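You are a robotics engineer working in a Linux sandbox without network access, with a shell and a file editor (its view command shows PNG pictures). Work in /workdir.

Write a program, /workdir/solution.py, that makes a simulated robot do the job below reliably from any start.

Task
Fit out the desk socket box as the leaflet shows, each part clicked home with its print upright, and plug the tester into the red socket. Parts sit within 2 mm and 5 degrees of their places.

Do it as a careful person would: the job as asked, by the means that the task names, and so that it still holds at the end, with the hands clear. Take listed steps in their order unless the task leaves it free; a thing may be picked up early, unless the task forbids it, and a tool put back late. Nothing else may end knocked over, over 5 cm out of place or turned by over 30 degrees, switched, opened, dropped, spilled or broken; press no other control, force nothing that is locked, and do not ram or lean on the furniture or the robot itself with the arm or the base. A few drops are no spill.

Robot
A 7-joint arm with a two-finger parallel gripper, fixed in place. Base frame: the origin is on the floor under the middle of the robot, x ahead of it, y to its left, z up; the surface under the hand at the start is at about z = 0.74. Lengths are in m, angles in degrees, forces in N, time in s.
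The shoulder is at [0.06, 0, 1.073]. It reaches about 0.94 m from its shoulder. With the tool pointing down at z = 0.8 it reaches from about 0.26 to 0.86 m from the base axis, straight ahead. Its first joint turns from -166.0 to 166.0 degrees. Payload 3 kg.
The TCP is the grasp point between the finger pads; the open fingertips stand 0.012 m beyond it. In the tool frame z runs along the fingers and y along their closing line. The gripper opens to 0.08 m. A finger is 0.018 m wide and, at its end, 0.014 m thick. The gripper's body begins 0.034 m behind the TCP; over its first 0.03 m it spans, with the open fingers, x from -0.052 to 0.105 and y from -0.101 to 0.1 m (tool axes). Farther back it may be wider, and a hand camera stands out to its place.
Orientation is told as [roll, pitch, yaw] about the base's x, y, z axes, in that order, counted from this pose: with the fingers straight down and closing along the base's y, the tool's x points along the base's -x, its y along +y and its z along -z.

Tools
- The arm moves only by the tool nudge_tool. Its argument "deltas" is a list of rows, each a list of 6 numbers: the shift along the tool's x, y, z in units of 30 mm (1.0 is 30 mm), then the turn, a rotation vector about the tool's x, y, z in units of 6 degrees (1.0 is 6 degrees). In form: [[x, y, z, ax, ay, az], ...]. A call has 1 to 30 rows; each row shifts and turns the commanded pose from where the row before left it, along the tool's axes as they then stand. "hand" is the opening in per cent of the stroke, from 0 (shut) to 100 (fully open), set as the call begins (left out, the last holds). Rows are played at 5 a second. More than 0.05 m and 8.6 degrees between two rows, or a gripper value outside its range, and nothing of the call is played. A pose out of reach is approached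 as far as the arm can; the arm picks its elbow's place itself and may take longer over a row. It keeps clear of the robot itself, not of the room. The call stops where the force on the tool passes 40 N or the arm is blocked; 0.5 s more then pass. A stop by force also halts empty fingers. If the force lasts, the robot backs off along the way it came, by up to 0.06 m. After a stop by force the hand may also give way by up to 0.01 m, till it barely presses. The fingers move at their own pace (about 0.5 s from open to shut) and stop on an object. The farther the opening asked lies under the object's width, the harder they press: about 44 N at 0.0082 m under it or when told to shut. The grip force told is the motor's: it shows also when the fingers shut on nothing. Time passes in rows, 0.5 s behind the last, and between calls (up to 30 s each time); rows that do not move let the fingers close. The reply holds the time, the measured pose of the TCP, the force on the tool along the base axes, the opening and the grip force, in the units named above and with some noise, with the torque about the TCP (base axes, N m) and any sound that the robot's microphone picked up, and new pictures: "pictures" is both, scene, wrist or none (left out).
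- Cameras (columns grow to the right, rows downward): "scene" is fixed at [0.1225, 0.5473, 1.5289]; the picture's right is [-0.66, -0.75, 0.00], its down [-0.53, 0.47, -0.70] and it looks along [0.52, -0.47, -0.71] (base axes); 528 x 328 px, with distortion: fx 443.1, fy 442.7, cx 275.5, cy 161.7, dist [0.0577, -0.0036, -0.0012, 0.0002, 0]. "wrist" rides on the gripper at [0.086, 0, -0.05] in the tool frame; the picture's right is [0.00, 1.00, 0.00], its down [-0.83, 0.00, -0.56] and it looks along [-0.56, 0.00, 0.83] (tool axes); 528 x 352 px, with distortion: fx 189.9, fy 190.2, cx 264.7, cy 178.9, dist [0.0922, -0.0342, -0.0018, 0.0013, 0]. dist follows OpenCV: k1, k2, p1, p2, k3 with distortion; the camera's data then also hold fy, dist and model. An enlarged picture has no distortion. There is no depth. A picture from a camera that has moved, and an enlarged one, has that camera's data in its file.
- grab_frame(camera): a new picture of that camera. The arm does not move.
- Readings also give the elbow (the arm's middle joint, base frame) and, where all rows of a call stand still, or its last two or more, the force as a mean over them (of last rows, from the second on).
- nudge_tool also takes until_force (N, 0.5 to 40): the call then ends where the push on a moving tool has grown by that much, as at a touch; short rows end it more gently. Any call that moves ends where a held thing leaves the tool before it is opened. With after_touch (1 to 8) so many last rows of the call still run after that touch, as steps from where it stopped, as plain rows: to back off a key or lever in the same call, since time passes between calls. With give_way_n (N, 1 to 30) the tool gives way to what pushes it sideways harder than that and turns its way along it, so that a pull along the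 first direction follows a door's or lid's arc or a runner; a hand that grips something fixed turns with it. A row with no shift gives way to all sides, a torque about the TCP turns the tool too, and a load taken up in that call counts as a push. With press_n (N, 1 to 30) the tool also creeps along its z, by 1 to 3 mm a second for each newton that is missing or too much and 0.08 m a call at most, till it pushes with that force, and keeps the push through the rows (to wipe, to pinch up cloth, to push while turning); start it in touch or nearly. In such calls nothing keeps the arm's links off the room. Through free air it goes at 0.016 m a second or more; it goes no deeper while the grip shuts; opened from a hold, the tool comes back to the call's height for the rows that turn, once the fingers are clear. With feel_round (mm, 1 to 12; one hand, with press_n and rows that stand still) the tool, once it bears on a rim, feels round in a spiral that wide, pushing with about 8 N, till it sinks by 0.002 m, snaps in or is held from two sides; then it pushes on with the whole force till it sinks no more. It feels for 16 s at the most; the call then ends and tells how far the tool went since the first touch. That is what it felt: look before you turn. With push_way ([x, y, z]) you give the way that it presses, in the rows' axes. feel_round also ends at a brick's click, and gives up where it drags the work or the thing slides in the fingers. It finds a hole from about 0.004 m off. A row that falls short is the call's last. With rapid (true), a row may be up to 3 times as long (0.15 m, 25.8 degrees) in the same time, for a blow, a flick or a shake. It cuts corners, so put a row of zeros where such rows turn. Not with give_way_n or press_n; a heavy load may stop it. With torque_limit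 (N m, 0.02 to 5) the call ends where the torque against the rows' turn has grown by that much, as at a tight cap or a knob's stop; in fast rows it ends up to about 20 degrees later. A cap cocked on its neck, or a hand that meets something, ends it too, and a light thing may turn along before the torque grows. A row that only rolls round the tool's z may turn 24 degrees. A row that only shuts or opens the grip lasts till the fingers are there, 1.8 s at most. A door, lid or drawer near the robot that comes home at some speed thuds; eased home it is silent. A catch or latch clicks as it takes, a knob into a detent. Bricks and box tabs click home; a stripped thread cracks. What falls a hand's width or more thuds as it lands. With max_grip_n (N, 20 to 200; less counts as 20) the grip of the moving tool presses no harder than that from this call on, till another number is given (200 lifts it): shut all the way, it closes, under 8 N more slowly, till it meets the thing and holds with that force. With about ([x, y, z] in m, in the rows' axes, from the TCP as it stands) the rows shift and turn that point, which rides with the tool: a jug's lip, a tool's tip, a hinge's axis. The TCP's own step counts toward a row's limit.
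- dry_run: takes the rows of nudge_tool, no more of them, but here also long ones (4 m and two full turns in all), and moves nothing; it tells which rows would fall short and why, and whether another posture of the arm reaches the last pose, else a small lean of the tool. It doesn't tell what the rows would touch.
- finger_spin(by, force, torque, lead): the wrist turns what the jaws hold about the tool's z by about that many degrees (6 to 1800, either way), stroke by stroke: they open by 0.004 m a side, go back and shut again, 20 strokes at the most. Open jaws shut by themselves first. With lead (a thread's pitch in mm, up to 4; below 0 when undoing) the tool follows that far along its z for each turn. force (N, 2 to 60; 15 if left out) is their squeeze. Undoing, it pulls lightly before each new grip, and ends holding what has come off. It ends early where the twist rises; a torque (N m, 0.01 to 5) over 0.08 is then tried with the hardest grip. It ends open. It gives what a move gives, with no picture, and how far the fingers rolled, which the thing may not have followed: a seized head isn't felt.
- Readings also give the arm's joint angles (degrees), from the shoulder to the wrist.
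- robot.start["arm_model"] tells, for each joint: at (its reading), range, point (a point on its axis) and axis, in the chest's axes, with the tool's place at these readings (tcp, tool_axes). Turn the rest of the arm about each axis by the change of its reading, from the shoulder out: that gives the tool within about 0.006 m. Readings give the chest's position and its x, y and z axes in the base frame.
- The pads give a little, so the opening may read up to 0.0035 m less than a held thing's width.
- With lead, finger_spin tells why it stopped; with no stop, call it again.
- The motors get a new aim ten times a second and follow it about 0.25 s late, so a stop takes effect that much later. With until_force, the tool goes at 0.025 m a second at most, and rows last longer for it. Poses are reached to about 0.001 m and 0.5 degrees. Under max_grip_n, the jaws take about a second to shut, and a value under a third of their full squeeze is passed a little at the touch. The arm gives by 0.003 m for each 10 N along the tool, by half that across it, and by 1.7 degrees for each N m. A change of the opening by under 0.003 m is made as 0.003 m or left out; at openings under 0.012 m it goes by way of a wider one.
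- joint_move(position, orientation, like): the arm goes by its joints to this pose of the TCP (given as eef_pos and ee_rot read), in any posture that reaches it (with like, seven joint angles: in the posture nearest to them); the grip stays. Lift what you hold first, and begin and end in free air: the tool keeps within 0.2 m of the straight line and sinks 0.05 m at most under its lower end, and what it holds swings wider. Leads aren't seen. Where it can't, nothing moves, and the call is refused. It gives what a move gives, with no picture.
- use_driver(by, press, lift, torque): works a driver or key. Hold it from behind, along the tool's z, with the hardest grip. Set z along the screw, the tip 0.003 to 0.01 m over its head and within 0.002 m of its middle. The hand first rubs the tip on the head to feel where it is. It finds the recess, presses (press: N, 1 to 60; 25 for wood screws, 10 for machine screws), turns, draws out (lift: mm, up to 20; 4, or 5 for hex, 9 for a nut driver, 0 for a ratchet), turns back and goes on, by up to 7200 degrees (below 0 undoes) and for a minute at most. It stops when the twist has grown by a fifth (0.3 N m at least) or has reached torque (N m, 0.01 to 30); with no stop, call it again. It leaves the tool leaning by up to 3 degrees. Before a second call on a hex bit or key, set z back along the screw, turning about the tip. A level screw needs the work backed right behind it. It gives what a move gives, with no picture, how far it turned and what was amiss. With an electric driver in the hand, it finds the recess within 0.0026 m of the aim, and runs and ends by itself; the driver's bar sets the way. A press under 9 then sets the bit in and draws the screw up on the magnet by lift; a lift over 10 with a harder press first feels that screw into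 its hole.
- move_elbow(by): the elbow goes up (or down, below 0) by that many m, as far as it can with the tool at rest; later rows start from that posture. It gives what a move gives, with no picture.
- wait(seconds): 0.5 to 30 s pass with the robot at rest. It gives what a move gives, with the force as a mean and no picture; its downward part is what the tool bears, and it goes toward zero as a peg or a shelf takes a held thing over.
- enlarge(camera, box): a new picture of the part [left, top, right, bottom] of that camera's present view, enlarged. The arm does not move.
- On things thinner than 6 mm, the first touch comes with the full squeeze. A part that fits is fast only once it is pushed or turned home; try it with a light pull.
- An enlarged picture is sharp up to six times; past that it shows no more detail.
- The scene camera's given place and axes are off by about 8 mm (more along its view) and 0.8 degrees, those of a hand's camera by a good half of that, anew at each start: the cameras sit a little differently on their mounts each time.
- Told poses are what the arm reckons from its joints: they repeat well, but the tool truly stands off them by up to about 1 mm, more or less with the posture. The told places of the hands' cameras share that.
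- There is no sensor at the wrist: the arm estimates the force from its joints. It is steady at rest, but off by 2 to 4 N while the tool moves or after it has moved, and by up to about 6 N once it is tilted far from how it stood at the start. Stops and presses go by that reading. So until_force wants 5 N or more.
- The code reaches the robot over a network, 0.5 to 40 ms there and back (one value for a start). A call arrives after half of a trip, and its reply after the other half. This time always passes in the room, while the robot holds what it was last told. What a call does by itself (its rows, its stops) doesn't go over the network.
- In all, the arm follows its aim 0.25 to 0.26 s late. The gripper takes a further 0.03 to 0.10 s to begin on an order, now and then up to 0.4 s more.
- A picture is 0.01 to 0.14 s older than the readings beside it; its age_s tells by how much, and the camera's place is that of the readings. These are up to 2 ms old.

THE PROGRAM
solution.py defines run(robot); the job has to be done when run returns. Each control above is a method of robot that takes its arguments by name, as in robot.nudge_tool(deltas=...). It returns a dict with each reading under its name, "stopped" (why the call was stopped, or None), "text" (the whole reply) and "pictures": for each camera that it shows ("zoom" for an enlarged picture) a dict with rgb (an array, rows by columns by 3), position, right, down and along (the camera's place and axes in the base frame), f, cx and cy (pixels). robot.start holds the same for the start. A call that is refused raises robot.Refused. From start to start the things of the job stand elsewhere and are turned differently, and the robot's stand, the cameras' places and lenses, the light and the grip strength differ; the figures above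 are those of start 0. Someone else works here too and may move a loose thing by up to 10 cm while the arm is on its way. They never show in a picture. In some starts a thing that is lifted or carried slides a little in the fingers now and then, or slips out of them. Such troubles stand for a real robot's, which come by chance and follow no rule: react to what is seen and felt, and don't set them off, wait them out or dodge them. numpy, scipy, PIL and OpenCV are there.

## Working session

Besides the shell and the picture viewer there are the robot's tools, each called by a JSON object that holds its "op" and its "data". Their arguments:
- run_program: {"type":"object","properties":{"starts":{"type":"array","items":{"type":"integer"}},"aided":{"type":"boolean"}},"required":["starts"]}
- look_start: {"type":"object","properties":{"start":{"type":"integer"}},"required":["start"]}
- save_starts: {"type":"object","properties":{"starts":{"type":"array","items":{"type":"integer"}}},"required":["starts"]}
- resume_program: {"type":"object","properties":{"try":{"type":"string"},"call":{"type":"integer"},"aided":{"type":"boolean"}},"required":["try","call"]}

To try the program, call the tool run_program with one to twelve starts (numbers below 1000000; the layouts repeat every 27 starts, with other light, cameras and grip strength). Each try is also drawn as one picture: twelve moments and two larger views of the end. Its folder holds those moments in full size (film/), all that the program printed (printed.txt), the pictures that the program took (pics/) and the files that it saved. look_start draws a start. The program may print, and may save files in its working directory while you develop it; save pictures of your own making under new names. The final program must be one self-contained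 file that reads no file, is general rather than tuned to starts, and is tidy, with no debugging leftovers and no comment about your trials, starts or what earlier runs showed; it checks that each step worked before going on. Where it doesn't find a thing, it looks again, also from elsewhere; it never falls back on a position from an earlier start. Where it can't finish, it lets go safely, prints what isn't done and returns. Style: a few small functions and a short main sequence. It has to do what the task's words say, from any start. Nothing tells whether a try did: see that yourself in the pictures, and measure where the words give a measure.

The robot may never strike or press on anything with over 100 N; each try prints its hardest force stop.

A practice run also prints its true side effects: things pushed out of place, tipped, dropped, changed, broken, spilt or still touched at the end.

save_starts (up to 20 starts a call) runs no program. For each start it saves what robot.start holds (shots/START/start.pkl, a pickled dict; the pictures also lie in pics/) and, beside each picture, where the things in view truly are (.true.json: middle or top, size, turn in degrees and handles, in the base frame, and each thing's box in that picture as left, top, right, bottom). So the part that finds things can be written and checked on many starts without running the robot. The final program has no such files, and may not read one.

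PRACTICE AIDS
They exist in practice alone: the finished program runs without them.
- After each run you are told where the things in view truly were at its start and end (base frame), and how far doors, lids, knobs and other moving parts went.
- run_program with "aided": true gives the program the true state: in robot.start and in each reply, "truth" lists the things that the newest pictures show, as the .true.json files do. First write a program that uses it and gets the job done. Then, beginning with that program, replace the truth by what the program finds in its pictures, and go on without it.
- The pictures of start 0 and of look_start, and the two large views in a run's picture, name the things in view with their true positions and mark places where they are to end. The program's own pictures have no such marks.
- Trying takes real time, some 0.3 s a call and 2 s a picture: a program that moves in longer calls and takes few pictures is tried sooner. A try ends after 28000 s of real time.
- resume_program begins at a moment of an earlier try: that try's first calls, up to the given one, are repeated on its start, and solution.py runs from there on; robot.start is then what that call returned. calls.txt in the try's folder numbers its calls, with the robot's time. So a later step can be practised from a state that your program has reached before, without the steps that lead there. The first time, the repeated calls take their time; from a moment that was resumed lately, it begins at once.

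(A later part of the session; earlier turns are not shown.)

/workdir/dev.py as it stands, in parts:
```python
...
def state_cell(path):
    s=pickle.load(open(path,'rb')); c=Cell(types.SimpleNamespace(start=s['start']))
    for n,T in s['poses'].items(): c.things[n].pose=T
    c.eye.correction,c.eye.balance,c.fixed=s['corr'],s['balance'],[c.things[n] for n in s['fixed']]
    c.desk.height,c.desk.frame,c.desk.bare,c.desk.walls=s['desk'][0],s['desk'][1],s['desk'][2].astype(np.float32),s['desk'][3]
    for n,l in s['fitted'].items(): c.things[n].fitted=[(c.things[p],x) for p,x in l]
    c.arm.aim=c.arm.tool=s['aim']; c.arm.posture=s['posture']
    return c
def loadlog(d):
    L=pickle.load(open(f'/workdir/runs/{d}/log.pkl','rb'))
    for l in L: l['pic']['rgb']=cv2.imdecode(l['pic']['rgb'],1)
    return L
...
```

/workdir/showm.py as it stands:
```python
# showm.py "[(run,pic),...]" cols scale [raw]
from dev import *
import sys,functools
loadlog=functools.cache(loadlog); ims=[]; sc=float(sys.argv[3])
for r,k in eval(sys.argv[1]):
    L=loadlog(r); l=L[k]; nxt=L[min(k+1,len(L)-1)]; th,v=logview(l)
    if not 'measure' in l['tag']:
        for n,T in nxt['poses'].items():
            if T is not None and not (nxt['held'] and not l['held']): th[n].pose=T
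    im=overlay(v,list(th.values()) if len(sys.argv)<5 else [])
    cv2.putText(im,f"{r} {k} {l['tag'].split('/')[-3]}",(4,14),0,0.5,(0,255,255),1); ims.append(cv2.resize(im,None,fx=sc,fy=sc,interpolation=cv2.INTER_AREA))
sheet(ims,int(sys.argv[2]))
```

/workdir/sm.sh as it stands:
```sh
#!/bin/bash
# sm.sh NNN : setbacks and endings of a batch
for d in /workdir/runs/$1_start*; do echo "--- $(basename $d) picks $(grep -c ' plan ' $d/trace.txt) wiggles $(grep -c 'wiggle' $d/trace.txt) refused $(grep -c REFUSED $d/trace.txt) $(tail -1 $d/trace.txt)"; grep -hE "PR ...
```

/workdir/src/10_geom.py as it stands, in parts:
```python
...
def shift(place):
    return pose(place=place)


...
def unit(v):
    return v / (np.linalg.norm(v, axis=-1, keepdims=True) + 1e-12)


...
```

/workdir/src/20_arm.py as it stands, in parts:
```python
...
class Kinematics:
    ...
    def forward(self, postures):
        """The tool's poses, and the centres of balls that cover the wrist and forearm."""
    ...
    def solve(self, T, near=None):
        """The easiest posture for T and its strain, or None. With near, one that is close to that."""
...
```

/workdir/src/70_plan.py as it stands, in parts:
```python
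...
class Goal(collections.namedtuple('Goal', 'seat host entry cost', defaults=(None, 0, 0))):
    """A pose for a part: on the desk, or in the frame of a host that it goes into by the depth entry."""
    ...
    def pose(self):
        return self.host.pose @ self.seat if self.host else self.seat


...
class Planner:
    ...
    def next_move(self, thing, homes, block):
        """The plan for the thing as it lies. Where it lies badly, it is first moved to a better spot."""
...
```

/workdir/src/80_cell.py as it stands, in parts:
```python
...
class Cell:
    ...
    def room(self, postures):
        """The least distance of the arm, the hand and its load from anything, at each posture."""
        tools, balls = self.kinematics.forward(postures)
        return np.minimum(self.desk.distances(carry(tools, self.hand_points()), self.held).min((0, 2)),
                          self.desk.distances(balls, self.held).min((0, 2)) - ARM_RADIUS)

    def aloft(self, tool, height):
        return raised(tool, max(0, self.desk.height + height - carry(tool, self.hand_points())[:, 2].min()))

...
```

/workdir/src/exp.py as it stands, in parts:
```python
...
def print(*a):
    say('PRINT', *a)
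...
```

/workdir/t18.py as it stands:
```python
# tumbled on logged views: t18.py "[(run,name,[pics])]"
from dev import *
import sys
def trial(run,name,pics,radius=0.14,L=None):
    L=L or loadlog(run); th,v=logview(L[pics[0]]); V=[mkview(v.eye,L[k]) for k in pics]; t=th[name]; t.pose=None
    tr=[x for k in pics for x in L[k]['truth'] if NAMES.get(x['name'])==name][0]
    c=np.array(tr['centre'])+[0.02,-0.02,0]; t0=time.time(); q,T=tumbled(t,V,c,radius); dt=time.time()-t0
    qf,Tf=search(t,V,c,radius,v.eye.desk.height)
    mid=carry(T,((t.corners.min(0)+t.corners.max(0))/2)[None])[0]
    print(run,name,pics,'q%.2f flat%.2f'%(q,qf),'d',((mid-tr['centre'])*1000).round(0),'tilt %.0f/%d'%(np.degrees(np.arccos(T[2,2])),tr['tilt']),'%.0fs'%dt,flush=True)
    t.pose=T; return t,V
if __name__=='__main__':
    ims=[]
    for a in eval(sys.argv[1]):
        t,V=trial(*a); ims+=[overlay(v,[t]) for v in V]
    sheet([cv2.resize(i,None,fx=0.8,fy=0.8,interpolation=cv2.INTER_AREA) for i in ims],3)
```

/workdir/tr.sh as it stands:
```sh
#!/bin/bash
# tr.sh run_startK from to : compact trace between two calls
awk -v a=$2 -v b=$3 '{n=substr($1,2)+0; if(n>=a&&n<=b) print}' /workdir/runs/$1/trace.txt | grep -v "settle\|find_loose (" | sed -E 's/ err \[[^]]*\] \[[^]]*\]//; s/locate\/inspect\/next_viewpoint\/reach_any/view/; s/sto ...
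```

{"op": "run_program", "data": {"starts": [14,15,16,17,18,19], "aided": true}}

```text
start 14: the program ran to its end; ended at 1124 s after 776 calls; force stops 0; side effects: none; picture: runs/020_start14/film.png
truly, at the start (base frame, m): white socket module middle [0.342, 0.522, 0.761], turned -166.0 degrees; red socket module middle [0.394, 0.585, 0.761], turned -120.0 degrees; switch module middle [0.283, 0.749, 0.751], turned 111.0 degrees; charger module middle [0.293, 0.636, 0.751], turned -124.0 degrees; data module middle [0.421, 0.366, 0.761], turned 100.0 degrees; yellow network jack middle [0.367, 0.421, 0.747], turned 142.0 degrees; blue network jack middle [0.6, 0.42, 0.747], turned 66.0 degrees; socket box bezel middle [0.551, 0.714, 0.746], turned -45.0 degrees; socket tester middle [0.671, 0.516, 0.757], turned -157.0 degrees
truly, at the end (base frame, m): white socket module middle [0.436, 0.646, 0.773], turned -45.0 degrees; red socket module middle [0.474, 0.608, 0.773], turned -45.0 degrees; switch module middle [0.407, 0.675, 0.774], turned -45.0 degrees; charger module middle [0.503, 0.579, 0.773], turned -45.0 degrees; data module middle [0.533, 0.549, 0.773], turned -45.0 degrees; yellow network jack middle [0.527, 0.559, 0.791], turned -45.0 degrees; blue network jack middle [0.543, 0.543, 0.791], turned -44.0 degrees; socket box bezel middle [0.474, 0.608, 0.786], turned -45.0 degrees; socket tester middle [0.474, 0.608, 0.803], turned -45.0 degrees; leaflet middle [0.616, 0.881, 0.873], turned -43.0 degrees

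start 15: the program ran to its end; ended at 1529 s after 1094 calls; force stops 4, the hardest at 44 N; side effects: none; picture: runs/020_start15/film.png
truly, at the start (base frame, m): white socket module middle [0.475, 0.332, 0.761], turned 151.0 degrees; red socket module middle [0.521, 0.22, 0.761], turned -3.0 degrees; switch module middle [0.778, 0.081, 0.751], turned 18.0 degrees; charger module middle [0.769, 0.228, 0.751], turned -163.0 degrees; data module middle [0.425, -0.079, 0.761], turned 164.0 degrees; yellow network jack middle [0.622, 0.256, 0.747], turned 143.0 degrees; blue network jack middle [0.751, -0.091, 0.747], turned 115.0 degrees; socket box bezel middle [0.732, 0.427, 0.746], turned 89.0 degrees; socket tester middle [0.541, 0.085, 0.757], turned 4.0 degrees
truly, at the end (base frame, m): white socket module middle [0.665, 0.148, 0.773], turned -90.0 degrees; red socket module middle [0.665, 0.095, 0.773], turned -90.0 degrees; switch module middle [0.665, 0.19, 0.774], turned -90.0 degrees; charger module middle [0.665, 0.053, 0.773], turned -90.0 degrees; data module middle [0.665, 0.011, 0.773], turned -90.0 degrees; yellow network jack middle [0.668, 0.023, 0.791], turned -90.0 degrees; blue network jack middle [0.668, 0.0, 0.791], turned -89.0 degrees; socket box bezel middle [0.665, 0.095, 0.786], turned -90.0 degrees; socket tester middle [0.665, 0.095, 0.803], turned -90.0 degrees; leaflet middle [0.991, 0.127, 0.873], turned -89.0 degrees

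start 16: the program ran to its end; ended at 1329 s after 926 calls; force stops 1, the hardest at 45 N; side effects: none; picture: runs/020_start16/film.png
truly, at the start (base frame, m): white socket module middle [0.521, 0.346, 0.761], turned -136.0 degrees; red socket module middle [0.503, 0.013, 0.761], turned -102.0 degrees; switch module middle [0.688, 0.223, 0.751], turned 61.0 degrees; charger module middle [0.586, 0.26, 0.751], turned -119.0 degrees; data module middle [0.756, -0.049, 0.761], turned 57.0 degrees; yellow network jack middle [0.636, -0.224, 0.747], turned 138.0 degrees; blue network jack middle [0.612, -0.006, 0.747], turned -31.0 degrees; socket box bezel middle [0.801, 0.225, 0.746], turned 106.0 degrees; socket tester middle [0.472, -0.308, 0.757], turned -13.0 degrees
truly, at the end (base frame, m): white socket module middle [0.665, 0.048, 0.773], turned -90.0 degrees; red socket module middle [0.665, -0.005, 0.773], turned 90.0 degrees; switch module middle [0.665, 0.09, 0.774], turned -90.0 degrees; charger module middle [0.665, -0.047, 0.773], turned -90.0 degrees; data module middle [0.665, -0.088, 0.773], turned -90.0 degrees; yellow network jack middle [0.668, -0.077, 0.791], turned -90.0 degrees; blue network jack middle [0.668, -0.1, 0.791], turned -90.0 degrees; socket box bezel middle [0.665, -0.005, 0.786], turned -90.0 degrees; socket tester middle [0.665, -0.005, 0.803], turned -90.0 degrees; leaflet middle [0.978, 0.114, 0.873], turned -91.0 degrees

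start 17: the program ran to its end; ended at 1408 s after 922 calls; force stops 0; side effects: none; picture: runs/020_start17/film.png
truly, at the start (base frame, m): white socket module middle [0.275, 0.54, 0.761], turned -128.0 degrees; red socket module middle [0.335, 0.497, 0.761], turned 60.0 degrees; switch module middle [0.575, 0.603, 0.751], turned 73.0 degrees; charger module middle [0.215, 0.673, 0.751], turned 130.0 degrees; data module middle [0.712, 0.446, 0.761], turned 108.0 degrees; yellow network jack middle [0.35, 0.368, 0.747], turned 0.0 degrees; blue network jack middle [0.441, 0.47, 0.747], turned -29.0 degrees; socket box bezel middle [0.403, 0.767, 0.746], turned 153.0 degrees; socket tester middle [0.631, 0.384, 0.757], turned -69.0 degrees
truly, at the end (base frame, m): white socket module middle [0.436, 0.575, 0.773], turned 135.0 degrees; red socket module middle [0.474, 0.537, 0.773], turned -45.0 degrees; switch module middle [0.407, 0.605, 0.774], turned -45.0 degrees; charger module middle [0.503, 0.508, 0.773], turned -45.0 degrees; data module middle [0.533, 0.478, 0.773], turned -45.0 degrees; yellow network jack middle [0.527, 0.488, 0.791], turned -45.0 degrees; blue network jack middle [0.543, 0.472, 0.791], turned -45.0 degrees; socket box bezel middle [0.516, 0.561, 0.775], turned -48.0 degrees; socket tester middle [0.631, 0.384, 0.757], turned -69.0 degrees; leaflet middle [0.68, 0.802, 0.873], turned -43.0 degrees

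start 18: the program ran to its end; ended at 615 s after 431 calls; force stops 0; side effects: none; picture: runs/020_start18/film.png
truly, at the start (base frame, m): white socket module middle [0.153, 0.482, 0.761], turned 169.0 degrees; red socket module middle [0.274, 0.767, 0.761], turned -8.0 degrees; switch module middle [0.282, 0.619, 0.751], turned -71.0 degrees; charger module middle [0.462, 0.427, 0.751], turned -61.0 degrees; data module middle [0.357, 0.377, 0.761], turned 113.0 degrees; yellow network jack middle [0.505, 0.28, 0.747], turned -169.0 degrees; blue network jack middle [0.635, 0.123, 0.747], turned 146.0 degrees; socket box bezel middle [0.502, 0.626, 0.746], turned -23.0 degrees; socket tester middle [0.744, 0.328, 0.757], turned -112.0 degrees
truly, at the end (base frame, m): white socket module middle [0.471, 0.54, 0.773], turned 135.0 degrees; red socket module middle [0.509, 0.502, 0.773], turned -45.0 degrees; switch module middle [0.448, 0.54, 0.816], turned -45.0 degrees; charger module middle [0.539, 0.472, 0.773], turned -45.0 degrees; data module middle [0.568, 0.443, 0.773], turned -45.0 degrees; yellow network jack middle [0.505, 0.28, 0.747], turned -169.0 degrees; blue network jack middle [0.635, 0.123, 0.747], turned 146.0 degrees; socket box bezel middle [0.502, 0.626, 0.746], turned -23.0 degrees; socket tester middle [0.744, 0.328, 0.757], turned -112.0 degrees

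start 19: the program ran to its end; ended at 1317 s after 960 calls; force stops 0; side effects: none; picture: runs/020_start19/film.png
truly, at the start (base frame, m): white socket module middle [0.228, 0.709, 0.761], turned -33.0 degrees; red socket module middle [0.252, 0.503, 0.761], turned 103.0 degrees; switch module middle [0.52, 0.418, 0.751], turned 71.0 degrees; charger module middle [0.384, 0.518, 0.751], turned 91.0 degrees; data module middle [0.622, 0.413, 0.761], turned 138.0 degrees; yellow network jack middle [0.44, 0.464, 0.747], turned 90.0 degrees; blue network jack middle [0.386, 0.357, 0.747], turned -159.0 degrees; socket box bezel middle [0.439, 0.719, 0.746], turned -56.0 degrees; socket tester middle [0.712, 0.385, 0.757], turned -74.0 degrees
truly, at the end (base frame, m): white socket module middle [0.401, 0.61, 0.773], turned 135.0 degrees; red socket module middle [0.438, 0.573, 0.773], turned -45.0 degrees; switch module middle [0.371, 0.64, 0.774], turned -45.0 degrees; charger module middle [0.468, 0.543, 0.773], turned -45.0 degrees; data module middle [0.498, 0.514, 0.773], turned -45.0 degrees; yellow network jack middle [0.492, 0.524, 0.791], turned -45.0 degrees; blue network jack middle [0.508, 0.508, 0.791], turned -45.0 degrees; socket box bezel middle [0.438, 0.573, 0.786], turned -45.0 degrees; socket tester middle [0.438, 0.573, 0.803], turned -45.0 degrees; leaflet middle [0.609, 0.834, 0.873], turned -36.0 degrees
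```

```bash
cd /workdir && sed -i 's/| tr .\\n. . .; echo; done/| grep -v "^\\[[0-9]*\\] dropped" | sed -E "s\/ (socket|module|jack|wooden)\/\/g; s\/the \/\/g" | tr "\\n" " "; echo; done/' sm.sh; ./sm.sh 020 60
```

```text
--- 020_start14 picks 26 wiggles 2 refused 0 [776] real 811 cpu 96
[100] DROP data box [187] DROP charger box [273] DROP switch block [305] DROP switch box [337] switch is other way round. [681] DROP tester red [776] All parts are home, and tester is plugged in. 
--- 020_start15 picks 35 wiggles 4 refused 0 [1094] real 1172 cpu 137
[38] DROP red box [99] DROP white box [188] DROP data box [306] DROP charger box [426] DROP switch box [518] yellow is other way round. [637] blue is other way round. [692] DROP blue data [776] DROP bezel box [802] held thing left tool [846] bezel did not click. [891] bezel does not go into box. [923] bezel is not in fingers as it was taken. [968] bezel did not click. [1094] All parts are home, and tester is plugged in. 
--- 020_start16 picks 32 wiggles 0 refused 0 [926] real 988 cpu 110
[100] DROP data box [130] data did not come up with hand. [187] DROP charger block [245] DROP switch block [301] DROP switch box [417] DROP yellow data [552] blue is other way round. [606] DROP blue data [629] fingers met something on way to blue. [716] DROP bezel box [738] bezel is not where it was. [808] bezel did not click. [851] DROP tester block [926] All parts are home, and tester is plugged in. 
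--- 020_start17 picks 31 wiggles 1 refused 0 [922] real 1086 cpu 216
[38] DROP red box [98] DROP white box [153] DROP data box [356] DROP switch block [416] DROP switch box [527] DROP yellow block [561] DROP yellow data [676] DROP blue data [818] DROP bezel box [840] bezel is not where it was. [860] bezel is not where it was. [880] bezel is not where it was. [896] there is no way to take bezel. [906] there is no way to take bezel. [912] there is no way to take bezel. [918] there is no way to take bezel. [921] a step of leaflet cannot be finished. [922] Not fitted: bezel, tester. 
--- 020_start18 picks 12 wiggles 3 refused 0 [431] real 467 cpu 70
[28] red is not where it was. [124] DROP data box [255] DROP charger box [313] DROP switch block [367] DROP switch box [386] switch is not where it seemed to be. [392] switch is not where it seemed to be. [392] switch is not to be seen. [409] switch is not where it seemed to be. [409] switch is not to be seen. [418] switch is not where it seemed to be. [418] switch is not to be seen. [427] switch is not where it seemed to be. [427] switch is not to be seen. [430] a step of leaflet cannot be finished. [431] Not fitted: switch, yellow, blue, bezel, tester. 
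--- 020_start19 picks 45 wiggles 0 refused 0 [960] real 1004 cpu 159
[35] DROP red box [96] DROP white box [160] DROP data box [176] there is no clear way for arm. [183] there is no clear way for arm. [190] there is no clear way for arm. [197] there is no clear way for arm. [204] there is no clear way for arm. [211] there is no clear way for arm. [218] there is no clear way for arm. [265] DROP charger block [297] DROP charger box [352] switch is not where it was. [433] there is no clear way for arm. [440] there is no clear way for arm. [447] there is no clear way for arm. [454] there is no clear way for arm. [461] there is no clear way for arm. [468] there is no clear way for arm. [475] there is no clear way for arm. [482] there is no clear way for arm. [489] there is no clear way for arm. [496] there is no clear way for arm. [677] DROP blue data [796] DROP bezel box [869] bezel did not click. [960] All parts are home, and tester is plugged in. 
```

```bash
cd /workdir && ./tr.sh 020_start15 776 1010 140 | grep -vE "travel|let_go|swing|straight|take/|/grip|pic .* (recheck|check_place)" | cut -c1-125
```

```text
[776] PRINT DROP bezel box
[778] line_up/follow t1100 [655.7 122.6 857.3] F [0.7 1.1 -2.3] w80.0 
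[778] PRINT Setback: dropped.
[784] pic 160 look_round
[786] pic 161 look_round
[788] pic 162 look_round
[788] hunt bezel: d[-1.1 0.7 -0.2] tilt 0.1/180 yaw -84.0/-84.0 z 0.746
[791] pic 164 inspect
[791] inspect bezel: d[-0.7 0.1 -0.2] tilt 0.1/180 yaw -84.0/-84.0 z 0.746 q0.90
[791] plan bezel cost 3.1 grip [0. -5. 12.] span 60 skew 0 tilts 10 10 goal [0.504 0.373 0.745]
[795] measure bezel: d[-1.1 -0.6 -0.4] tilt 0.2/180 yaw -84.1/-84.0 z 0.746 q0.72 moved [-0.4 -0.7 -0.1]
[802] PRINT Setback: the arm was stopped: the held thing left the tool; the commanded pose is now the measured one.
[808] pic 166 look_round
[810] pic 167 look_round
[812] pic 168 look_round
[812] hunt bezel: d[-1.6 0.6 0.3] tilt 0.0/180 yaw -146.9/-147.0 z 0.746
[815] pic 170 inspect
[815] inspect bezel: d[-0.9 0.2 -0.4] tilt 0.1/180 yaw -146.9/-147.0 z 0.746 q0.91
[815] plan bezel cost 1.2 grip [0. 0. 9.] span 58 skew 0 tilts -0 0 goal [0.664 0.095 0.786]
[818] measure box:[663.5 95.4 760.3] q0.52 moved [-0.8 0.8 0.3]
[823] measure bezel: d[-1.1 0.9 0.] tilt 0.1/180 yaw -146.9/-147.0 z 0.746 q0.74 moved [-0.2 0.7 0.5]
[834] pic 173 check_hold
[834] check_hold bezel: d[-0.8 1.6 -2.2] tilt 0.7/180 yaw -89.7/-90.0 z 0.81 grip [2.3 0.3 14.5] q0.67
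[837] line_up/line_up/sink/follow t1197 [664.1 93.2 812.4] F [2.1 1. -0.3] w57.0 the force on the tool changed by as much a
[838] line_up/line_up/feel_way_in/wiggle/follow t1202 [664.6 93.7 808.] F [3.3 4.2 -1.3] w57.0 
[839] line_up/line_up/feel_way_in/follow t1203 [664.6 93.9 807.7] F [0.3 0.7 -2.] w57.0 
[840] push_home/sink/follow t1206 [665.5 93.6 798.4] F [-0.2 1.4 15.8] w57.0 
[841] push_home/follow t1207 [665. 93.9 798.8] F [0.3 3.3 -1.8] w57.0 
[842] push_home/sink/follow t1209 [665.7 93.9 798.1] F [0.1 2.7 0.7] w57.0 the force on the tool passed its limit at
[843] push_home/follow t1210 [665.7 93.9 798.2] F [1.5 2.3 -1.4] w57.0 
[846] PRINT Setback: the bezel did not click.
[852] pic 175 inspect
[852] inspect bezel: d[-1.9 1. -0.1] tilt 0.0/180 yaw 90.0/-90.0 z 0.786 q0.83
[852] plan bezel cost 2.4 grip [10. 0. 9.] span 58 skew 0 tilts 20 20 goal [0.664 0.095 0.786]
[855] measure box:[663.7 95.5 760.6] q0.00 moved [0.2 0. 0.3]
[859] measure bezel: d[-0.8 -0.2 0.1] tilt 0.2/180 yaw 90.0/-90.0 z 0.786 q0.78 moved [1.1 -1.2 0.2]
[868] pic 178 check_hold
[868] check_hold bezel: d[-1.8 0.6 -0.2] tilt 0.4/180 yaw -90.1/90.0 z 0.812 grip [11. 1.5 9.4] q0.63
[873] line_up/line_up/sink/follow t1244 [666.3 85.4 816.5] F [0.4 0.3 -1.5] w57.4 the force on the tool changed by as much a
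[877] pic 179 check_hold
[877] check_hold bezel: d[-0.7 -0.5 2.8] tilt 1.3/176 yaw -90.6/90.0 z 0.812 grip [10.1 1.3 6.7] q0.53
[882] line_up/line_up/sink/follow t1251 [665.9 85.4 814.6] F [1.2 -0.3 0.8] w57.4 the force on the tool changed by as much a
[886] pic 180 check_hold
[886] check_hold bezel: d[-1.8 0. -2.1] tilt 0.5/175 yaw -90.0/90.0 z 0.81 grip [10.6 1.5 11.6] q0.52
[891] line_up/line_up/sink/follow t1258 [665.3 84.9 814.9] F [3.1 1. 0.3] w57.4 the force on the tool changed by as much a
[891] PRINT Setback: the bezel does not go into the box.
[896] recover/sink/follow t1268 [663. 104.8 808.5] F [-1.5 1.5 0.8] w57.4 the force on the tool changed by as much 
[902] pic 182 inspect
[904] pic 183 inspect
[904] tumbled bezel: d[-1.5 0.6 -0.6] tilt 16.1/164 yaw -90.0/-90.0 z 0.794 q0.86
[904] inspect bezel: d[-1.5 0.6 -0.6] tilt 16.1/164 yaw -90.0/-90.0 z 0.794 q0.87
[904] plan bezel cost 1.7 grip [0. 0. 6.] span 58 skew 0 tilts -0 -0 goal [0.664 0.095 0.787]
[912] measure bezel: d[-1.4 0.6 -1.] tilt 16.1/164 yaw -89.9/-90.0 z 0.794 q0.84 moved [0.1 -0.1 -0.4]
[923] pic 186 check_hold
[923] PRINT Setback: the bezel is not in the fingers as it was taken.
[928] recover/sink/follow t1306 [658.9 95.2 805.6] F [0.1 0. 0.4] w57.0 the force on the tool changed by as much 
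[935] pic 188 inspect
[935] inspect bezel: d[-0. 1.5 -1.8] tilt 16.1/164 yaw -89.6/-90.0 z 0.794 q0.89
[935] plan bezel cost 1.9 grip [0. 0. 6.] span 58 skew 0 tilts 0 0 goal [0.664 0.095 0.787]
[938] measure box:[664.2 95.1 760.6] q0.00 moved [0.4 -0.4 0.1]
[943] measure bezel: d[-0.4 -0.1 -0.4] tilt 16.0/164 yaw -89.8/-90.0 z 0.794 q0.76 moved [-0.4 -1.7 1.4]
[954] pic 191 check_hold
[954] check_hold bezel: d[-0.6 -0.3 -0.6] tilt 0.2/180 yaw -90.2/-90.0 z 0.813 grip [-0.2 0.6 6.3] q0.70
[959] line_up/line_up/sink/follow t1338 [664.6 94.7 806.7] F [1.8 0.2 -0.4] w57.4 the force on the tool changed by as much a
[960] line_up/line_up/feel_way_in/wiggle/follow t1343 [665.5 95.5 801.9] F [-1.8 -0.5 -2.2] w57.4 
[961] line_up/line_up/feel_way_in/follow t1344 [665.5 95.6 801.9] F [-2. -0.7 -2.3] w57.4 
[962] push_home/sink/follow t1348 [665.7 95.7 792.2] F [-1. -0.3 -0.3] w57.4 the force on the tool changed by as much 
[963] push_home/follow t1349 [665.6 95.7 792.2] F [-0.1 -1.1 -1.1] w57.4 
[964] push_home/sink/follow t1351 [665.7 95.5 792.2] F [-3.4 -0.5 -0.4] w57.4 the force on the tool passed its limit at
[965] push_home/follow t1352 [665.7 95.5 792.] F [-2.7 -0.4 0.3] w57.4 
[968] PRINT Setback: the bezel did not click.
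[974] pic 193 inspect
[974] inspect bezel: d[-1.6 -0.6 -0.1] tilt 0.1/180 yaw -90.1/-90.0 z 0.786 q0.84
[974] plan bezel cost 3.1 grip [0. 0. 7.5] span 58 skew 0 tilts 20 20 goal [0.664 0.095 0.787]
[977] measure box:[663.5 95.4 760.2] q0.00 moved [-0.7 0.3 -0.4]
[981] measure bezel: d[-2.1 0.3 -0.4] tilt 0.1/180 yaw -90.1/-90.0 z 0.786 q0.65 moved [-0.5 1. -0.3]
[989] push_home/sink/follow t1378 [665. 95.5 791.6] F [-0.3 -0.4 0.3] w57.8 the force on the tool changed by as much a
[990] push_home/follow t1379 [665. 95.5 791.6] F [3.1 -0.9 -1.3] w57.8 
[991] push_home/sink/follow t1382 [665.1 95.5 791.4] F [-3.9 -0.3 0.2] w57.8 the force on the tool changed by as much 
[992] push_home/follow t1383 [665.1 95.5 791.4] F [-2.1 0.3 2.1] w57.8 
[995] ==== fit tester
[999] pic 197 inspect
[999] inspect tester: d[-1.2 0.8 -0.3] tilt 90.1/90 yaw 2.7/3.0 z 0.757 q0.79
[999] plan tester cost 2.4 grip [0. 20. 0.] span 38 skew 0 tilts -0 0 goal [0.504 0.373 0.756]
```

```bash
cd /workdir && ./tr.sh 020_start15 985 989 140; for r in "16 716 840" "19 796 900"; do set -- $r; echo "-- $1"; ./tr.sh 020_start$1 $2 $3 140 | grep -E "hunt |inspect |tumbled|PRINT|push_home/sink|take/sink|measure bezel" | cut -c1-120; done; echo; grep -h "left the tool" runs/01[5-9]*/trace.txt runs/020*/trace.txt | grep -v PRINT | sed -E 's/ err.*//; s/move_on\///; s/travel\/reach\///' | cut -c1-90
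```

```text
[986] take/sink/follow t1373 [664.1 95.3 792.1] F [0.9 -1. -2.3] w77.4 
[987] take/grip t1375 [665.1 95.4 791.7] F [4.2 0.1 -2.8] w57.8 
[988] take/sink/follow t1376 [665.1 95.4 791.8] F [3.4 -0.4 -2.9] w57.8 the force on the tool changed by as much a
[989] push_home/sink/follow t1378 [665. 95.5 791.6] F [-0.3 -0.4 0.3] w57.8 the force on the tool changed by as much a
-- 16
[716] PRINT DROP bezel box
[718] PRINT Setback: dropped.
[728] tumbled bezel: d[-0.2 -1.3 -1.2] tilt 3.4/3 yaw -90.6/-90.0 z 0.809 q0.83
[728] hunt bezel: d[-0.2 -1.3 -1.2] tilt 3.4/3 yaw -90.6/-90.0 z 0.809
[731] inspect bezel: d[-0.9 -1.2 -1.5] tilt 3.3/3 yaw -90.5/-90.0 z 0.809 q0.89
[738] measure bezel: d[79.2 3.7 61.5] tilt 3.2/180 yaw -90.4/-89.0 z 0.746 q0.31 moved [1.2 1.9 -0.]
[738] PRINT Setback: the bezel is not where it was.
[747] hunt bezel: d[-0.4 -0.2 -1.2] tilt 0.1/180 yaw -89.3/-89.0 z 0.746
[750] inspect bezel: d[-0.9 -1.3 -1.2] tilt 0.2/180 yaw -89.5/-89.0 z 0.746 q0.90
[754] measure bezel: d[0.3 -2. -1.1] tilt 0.2/180 yaw -89.5/-89.0 z 0.746 q0.82 moved [1.1 -0.7 0.1]
[759] take/sink/follow t1083 [575.4 -25.9 758.] F [-0.1 -1.7 -0.3] w68.0 
[761] take/sink/follow t1086 [574.8 -25.4 787.7] F [0.1 -0.2 -1.6] w59.4 
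[777] inspect bezel: d[0.4 -0.5 -1.4] tilt 0.1/180 yaw 29.8/30.0 z 0.746 q0.92
[785] measure bezel: d[1.3 -1.3 -1.5] tilt 0.0/180 yaw 29.8/30.0 z 0.746 q0.84 moved [0.9 -0.8 -0.1]
[790] take/sink/follow t1121 [553.2 307.4 755.1] F [0.3 -0.5 -0.5] w76.3 
[792] take/sink/follow t1124 [552.7 307.2 784.9] F [-0.6 -0.9 -1.3] w57.3 
[802] push_home/sink/follow t1138 [665.2 -6.5 794.6] F [-1.1 -1.2 1.2] w57.3 the force on the tool changed by as much 
[804] push_home/sink/follow t1142 [665.3 -6.3 794.1] F [-5.2 0.5 4.6] w57.3 the force on the tool changed by as much 
[808] PRINT Setback: the bezel did not click.
[814] inspect bezel: d[-0.7 -1.9 -0.9] tilt 0.1/180 yaw -90.7/-90.0 z 0.786 q0.81
[821] measure bezel: d[-0.3 -1.6 -1.] tilt 0.1/180 yaw -90.7/-90.0 z 0.786 q0.68 moved [0.4 0.2 -0.1]
[823] take/sink/follow t1163 [665.6 -6.6 792.] F [-0.5 -1. 0.5] w77.1 
[825] take/sink/follow t1166 [664.6 -6.7 791.9] F [-2.1 -0.1 0.7] w57.8 the force on the tool changed by as much a
[826] push_home/sink/follow t1168 [664.7 -6.6 791.5] F [-7. -0.2 4.2] w57.8 the force on the tool changed by as much a
[828] push_home/sink/follow t1172 [664.8 -6.7 791.3] F [-10. -0.2 4.1] w57.8 the force on the tool passed its limit at
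[836] inspect tester: d[0.1 -0.5 -0.8] tilt 90.1/90 yaw -20.6/-20.0 z 0.757 q0.77
-- 19
[796] PRINT DROP bezel box
[798] PRINT Setback: dropped.
[808] hunt bezel: d[-1.5 -0.4 -1.] tilt 0.0/180 yaw -42.4/-42.0 z 0.746
[811] inspect bezel: d[-1.3 0.2 -0.8] tilt 0.0/180 yaw -42.5/-42.0 z 0.746 q0.93
[815] measure bezel: d[-0.8 -0.1 -0.3] tilt 0.1/180 yaw -42.3/-42.0 z 0.746 q0.81 moved [0.5 -0.3 0.5]
[820] take/sink/follow t1135 [369.7 491.3 756.3] F [0.3 0.3 0.1] w67.9 
[822] take/sink/follow t1138 [369.5 491.4 786.] F [0.2 0.9 -3.7] w59.2 
[838] inspect bezel: d[-1.4 -0.6 -0.9] tilt 0.0/180 yaw 120.4/120.0 z 0.746 q0.91
[847] measure bezel: d[-1.4 -0.1 -0.] tilt 0.1/180 yaw 120.5/120.0 z 0.746 q0.76 moved [-0. 0.5 0.9]
[852] take/sink/follow t1172 [161.6 572.1 755.8] F [-1.5 0.3 -2.1] w76.3 
[854] take/sink/follow t1176 [161.8 572.4 786.7] F [0.7 -0.5 -3.4] w57.3 
[863] push_home/sink/follow t1190 [438.5 573.2 795.3] F [-2.5 -7.2 20.7] w57.3 
[865] push_home/sink/follow t1194 [438.8 573.2 794.9] F [-2.9 -6.8 4.4] w57.3 the force on the tool changed by as much 
[869] PRINT Setback: the bezel did not click.
[875] inspect bezel: d[-0.9 0.5 -0.8] tilt 0.1/180 yaw -45.0/-45.0 z 0.786 q0.87
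[882] measure bezel: d[-1.1 0.9 -0.] tilt 0.3/180 yaw -45.1/-45.0 z 0.786 q0.66 moved [-0.3 0.4 0.8]
[887] take/sink/follow t1215 [436.7 573.9 793.3] F [1.2 0. -0.4] w77.2 
[889] take/sink/follow t1218 [437. 574.1 793.3] F [-0.1 -1.7 0.2] w58.0 the force on the tool changed by as much a
[890] push_home/sink/follow t1220 [437. 574.1 793.1] F [-3.3 -8.7 25.7] w58.0 
[892] push_home/sink/follow t1224 [437. 574.1 792.9] F [-0.5 -2.3 6.2] w58.0 the force on the tool changed by as much 
[900] inspect tester: d[-1.4 -0.3 -0.1] tilt 90.0/90 yaw -73.7/-74.0 z 0.757 q0.77

[83] line_up/travel/swing t114 [605.6 292.1 867.4]
[528] take t633 [823.7 219.9 786.2]
[192] set_down/line_up/travel t248 [496.8 286.7 808.3]
[65] line_up/travel t90 [194. 384.5 869.4]
[179] take t229 [171. 571.3 791.]
[154] take t202 [736.1 147.8 836.6]
[138] set_down/line_up/travel/swing t190 [494.3 192.5 908.]
[152] set_down/line_up/swing t216 [540. 207. 884.3]
[176] set_down/line_up/swing t250 [551.2 -18.3 836.]
[229] push_home/line_up/swing t321 [665.5 104.1 866.8]
[230] recover/grip t321 [665.5 103.9 866.8]
[37] push_home/line_up/swing t59 [296.7 645.7 868.7]
[190] set_down/line_up/straight t253 [170.8 570.9 800.9]
[216] set_down/line_up/swing t295 [580.3 326. 900.5]
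[333] set_down/line_up/swing t443 [225.5 564.7 880.6]
[217] take t290 [642.9 -32.4 789.9]
[137] push_home/line_up/swing t180 [689.8 -50.1 869.2]
[192] set_down/line_up/swing t254 [486.2 522. 849.4]
[67] take t101 [183.7 560. 812.8]
[99] line_up/swing t132 [627.1 86.4 868.]
[364] set_down/line_up/straight/follow t498 [797.6 63.9 842.4]
[274] recover/swing t402 [359.7 403.8 987.]
[338] line_up/swing t449 [205.5 654.3 858.6]
[802] set_down/line_up/line_up/swing t1148 [504.3 373. 843.6]
```

```bash
cd /workdir && python3 showm.py "[('020_start15',164),('020_start15',170),('019_start11',87),('019_start11',93)]" 2 1 raw; python3 -c "
import cv2,numpy as np
a=cv2.imread('/workdir/tmp/m.png'); cv2.imwrite('/workdir/tmp/m.png',np.uint8(255*(a/255)**0.6))"
```

```text
(no output)
```

View /workdir/tmp/m.png

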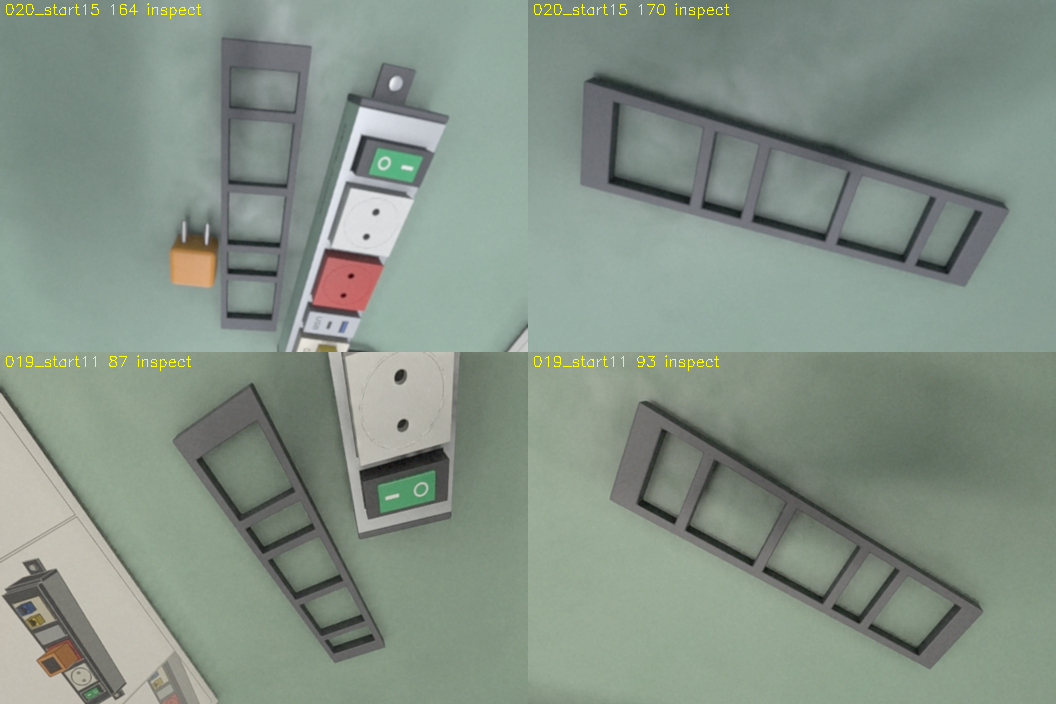

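```bash
cd /workdir && ./tr.sh 020_start19 160 183 140 | grep -vE "let_go|/grip" | cut -c1-135;  ./tr.sh 020_start19 420 440 140 | grep -E "plan|inspect |PRINT"; ./tr.sh 020_start19 218 232 140 | grep -E "plan|inspect |PRINT"; ./tr.sh 020_start17 818 900 140 | grep -E "hunt |inspect |tumbled|PRINT|plan|measure bezel" | cut -c1-120;  ./tr.sh 020_start18 367 410 140 | grep -E "hunt |inspect|tumbled|PRINT|plan|look_round" | grep -v swing| cut -c1-120
```

```text
[160] line_up/travel/straight/follow t249 [498.4 495.4 843.6] F [0.9 -1.6 -1.3] w44.6 
[160] PRINT DROP data module box
[162] line_up/follow t251 [497.8 495.1 863.2] F [0.2 0.6 -1.] w79.7 
[162] PRINT Setback: dropped.
[167] locate/hunt/look_round/reach_any/reach/swing t258 [506.6 506. 988.3] F [0.5 0.3 -1.8] w9.9 
[168] pic 39 look_round
[169] locate/hunt/look_round/reach_any/reach/swing t262 [553.9 461.2 979.] F [1.1 0.5 -2.3] w9.9 
[170] pic 40 look_round
[171] locate/hunt/look_round/reach_any/reach/swing t267 [457. 546.3 979.2] F [-0.4 -1.4 -1.] w9.9 
[172] pic 41 look_round
[172] tumbled data: d[-1. -0.2 0.1] tilt 50.8/50 yaw -25.9/-26.0 z 0.798 q0.85
[172] hunt data: d[-1. -0.2 0.1] tilt 50.8/50 yaw -25.9/-26.0 z 0.798
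[173] view/reach/swing t274 [510.1 508.3 926.9] F [0.1 -0.6 -1.4] w9.9 
[174] pic 42 recheck
[175] pic 43 inspect
[175] inspect data: d[-1. -0.2 -0.7] tilt 50.8/50 yaw -26.0/-26.0 z 0.798 q0.84
[175] plan data module cost 1.0 grip [5. 0. 18.] span 45 skew 0 tilts 8 50 goal [0.592 0.289 0.787]
[176] PRINT Setback: there is no clear way for the arm.
[180] view/reach/swing t282 [510.1 508.3 925.6] F [2.2 -0.8 -0.3] w73.5 
[181] pic 44 recheck
[182] pic 45 inspect
[182] inspect data: d[-0.9 -0.4 -0.7] tilt 50.8/50 yaw -26.0/-26.0 z 0.798 q0.85
[182] plan data module cost 1.7 grip [5. 0. 18.] span 45 skew 0 tilts 8 50 goal [0.592 0.289 0.787]
[183] PRINT Setback: there is no clear way for the arm.
[432] inspect data: d[-1.5 0.2 -0.] tilt 59.0/59 yaw 1.9/2.0 z 0.798 q0.82
[432] plan data module cost 0.8 grip [19.5 0. 5.] span 45 skew 0 tilts -3 50 goal [0.592 0.289 0.787]
[433] PRINT Setback: there is no clear way for the arm.
[439] inspect data: d[-1.4 0.4 -0.5] tilt 59.0/59 yaw 1.8/2.0 z 0.798 q0.85
[439] plan data module cost 1.0 grip [19.5 0. 10.] span 45 skew 0 tilts 8 -45 goal [0.592 0.289 0.787]
[440] PRINT Setback: there is no clear way for the arm.
[218] PRINT Setback: there is no clear way for the arm.
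[224] inspect charger: d[-1.5 -0.1 0.1] tilt 90.0/90 yaw -26.7/91.0 z 0.751 q0.91
[224] plan charger cost 4.4 grip [12.6 0. 10.] span 45 skew -20 tilts -20 -20 goal [0.161 0.571 0.751]
[818] PRINT DROP bezel box
[820] PRINT Setback: dropped.
[830] tumbled bezel: d[0.6 0.1 -0.9] tilt 3.7/3 yaw -44.4/-45.0 z 0.809 q0.77
[830] hunt bezel: d[0.6 0.1 -0.9] tilt 3.7/3 yaw -44.4/-45.0 z 0.809
[833] inspect bezel: d[0.9 0.2 -1.] tilt 3.7/3 yaw -44.5/-45.0 z 0.809 q0.86
[833] plan bezel cost 0.8 grip [0. 0. 6.] span 58 skew 0 tilts -4 -0 goal [0.474 0.538 0.786]
[840] measure bezel: d[-31.7 -20.7 32.8] tilt 3.5/49 yaw -44.1/-48.0 z 0.775 q0.26 moved [2.4 2.1 -0.2]
[840] PRINT Setback: the bezel is not where it was.
[849] tumbled bezel: d[-14.2 11.3 -4.5] tilt 37.7/49 yaw 131.7/-48.0 z 0.775 q0.48
[849] hunt bezel: d[-2.8 -2.4 -29.4] tilt 0.0/49 yaw -47.0/-48.0 z 0.775
[854] tumbled bezel: d[-16.7 14.8 -7.2] tilt 34.3/49 yaw -47.2/-48.0 z 0.775 q0.49
[856] tumbled bezel: d[-11.7 8.3 -6.5] tilt 36.1/49 yaw -47.9/-48.0 z 0.775 q0.56
[856] inspect bezel: d[-11.7 8.3 -6.5] tilt 36.1/49 yaw -47.9/-48.0 z 0.775 q0.54
[856] plan bezel cost 2.9 grip [0. 5. 12.] span 60 skew 0 tilts -16 20 goal [0.2 0.563 0.746]
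[860] measure bezel: d[-11.5 7.7 -6.4] tilt 36.2/49 yaw -47.4/-48.0 z 0.775 q0.46 moved [0.2 -0.6 0.1]
[860] PRINT Setback: the bezel is not where it was.
[869] tumbled bezel: d[-1.9 -1.5 1.] tilt 39.0/49 yaw -48.3/-48.0 z 0.775 q0.58
[869] hunt bezel: d[-1.9 -1.5 1.] tilt 39.0/49 yaw -48.3/-48.0 z 0.775
[874] tumbled bezel: d[0. 0. -0.7] tilt 34.5/49 yaw -50.2/-48.0 z 0.775 q0.49
[876] tumbled bezel: d[-3.4 -0.3 6.8] tilt 43.2/49 yaw -51.7/-48.0 z 0.775 q0.52
[876] inspect bezel: d[-2.1 -2.2 2.1] tilt 38.9/49 yaw -48.2/-48.0 z 0.775 q0.40
[876] plan bezel cost 2.6 grip [0. 5. 10.5] span 60 skew 0 tilts 19 -20 goal [0.2 0.563 0.746]
[880] measure bezel: d[-3.4 -4.4 2.7] tilt 38.8/49 yaw -47.9/-48.0 z 0.775 q0.45 moved [-1.3 -2.2 0.5]
[880] PRINT Setback: the bezel is not where it was.
[889] tumbled bezel: d[-0.7 -0.5 1.6] tilt 46.4/49 yaw -47.0/-48.0 z 0.775 q0.58
[889] hunt bezel: d[-0.7 -0.5 1.6] tilt 46.4/49 yaw -47.0/-48.0 z 0.775
[894] tumbled bezel: d[-1.6 -1.4 1.9] tilt 35.4/49 yaw -49.4/-48.0 z 0.775 q0.50
[896] tumbled bezel: d[0.2 0.8 -10.4] tilt 37.2/49 yaw -50.4/-48.0 z 0.775 q0.51
[896] inspect bezel: d[-0. -0.5 0.6] tilt 46.9/49 yaw -47.8/-48.0 z 0.775 q0.58
[896] PRINT Setback: there is no way to take the bezel.
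[367] PRINT DROP switch box
[369] PRINT Setback: dropped.
[375] pic 79 look_round
[377] pic 80 look_round
[379] pic 81 look_round
[379] tumbled switch: d[-11.2 31.4 -22.5] tilt 159.9/0 yaw 134.7/-45.0 z 0.816 q0.52
[379] hunt switch: d[-11.2 31.4 -22.5] tilt 159.9/0 yaw 134.7/-45.0 z 0.816
[382] pic 83 inspect
[384] pic 84 inspect
[384] tumbled switch: d[-11.7 33.4 -18.3] tilt 81.4/0 yaw -45.3/-45.0 z 0.816 q0.48
[386] pic 85 inspect
[386] tumbled switch: d[-3.2 25.7 -19.3] tilt 99.0/0 yaw -43.0/-45.0 z 0.816 q0.39
[386] PRINT Setback: the switch is not where it seemed to be.
[392] PRINT Setback: the switch is not where it seemed to be.
[392] PRINT Setback: the switch is not to be seen.
[395] hunt switch:None
[401] hunt switch:None
[401] hunt switch:None
[409] PRINT Setback: the switch is not where it seemed to be.
[409] PRINT Setback: the switch is not to be seen.
```

```bash
cd /workdir && python3 t18.py "[('020_start18','switch',[79,80,81]),('020_start18','switch',[83,84,85])]"; python3 - <<'E'
from dev import *
L=loadlog('020_start19'); c=state_cell('runs/020_start19/state_data.pkl'); l=L[44]; t=c.things['data']; t.pose=l['poses']['data']
c.arm.aim=c.arm.tool=L[43]['tool']; c.arm.posture=c.kinematics.solve(c.arm.tool)[0]; c.arm.width=0.063
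p=c.planner.next_move(t,[Goal(shift([.0837,0,.013]),c.things['box'],.028)],c.things['block']); tool=t.pose@p.grip; print(tool[:3,:3])
up=unit(Z-tool[2,1]*tool[:3,1]); target=shift(0.05*up)@tool
for h in (0.085,0.12,0.17):
    s,e=c.aloft(c.arm.aim,h),c.aloft(target,h); q=[c.kinematics.solve(s,c.arm.posture)[0],c.kinematics.solve(e,c.kinematics.solve(target)[0])[0]]
    P=np.linspace(*q,24); path=c.kinematics.forward(P)[0][:,:3,3]; print(np.round(q),(c.room(P)*1000).round(),np.linalg.norm(path-np.linspace(path[0],path[-1],24),axis=1).max(),path[:,2].min()-path[[0,-1],2].min())
E
```

```text
020_start18 switch [79, 80, 81] q0.51 flat0.50 d [ -7.  29. -25.] tilt 144/0 3s
020_start18 switch [83, 84, 85] q0.41 flat0.45 d [ -8.  29. -22.] tilt 165/0 3s
[[-0.562  0.665 -0.492]
 [ 0.818  0.532 -0.216]
 [ 0.118 -0.524 -0.843]]Traceback (most recent call last):
  File "<stdin>", line 8, in <module>
    delta = np.subtract(stop, start, dtype=type(dt))
TypeError: unsupported operand type(s) for -: 'NoneType' and 'float'
```

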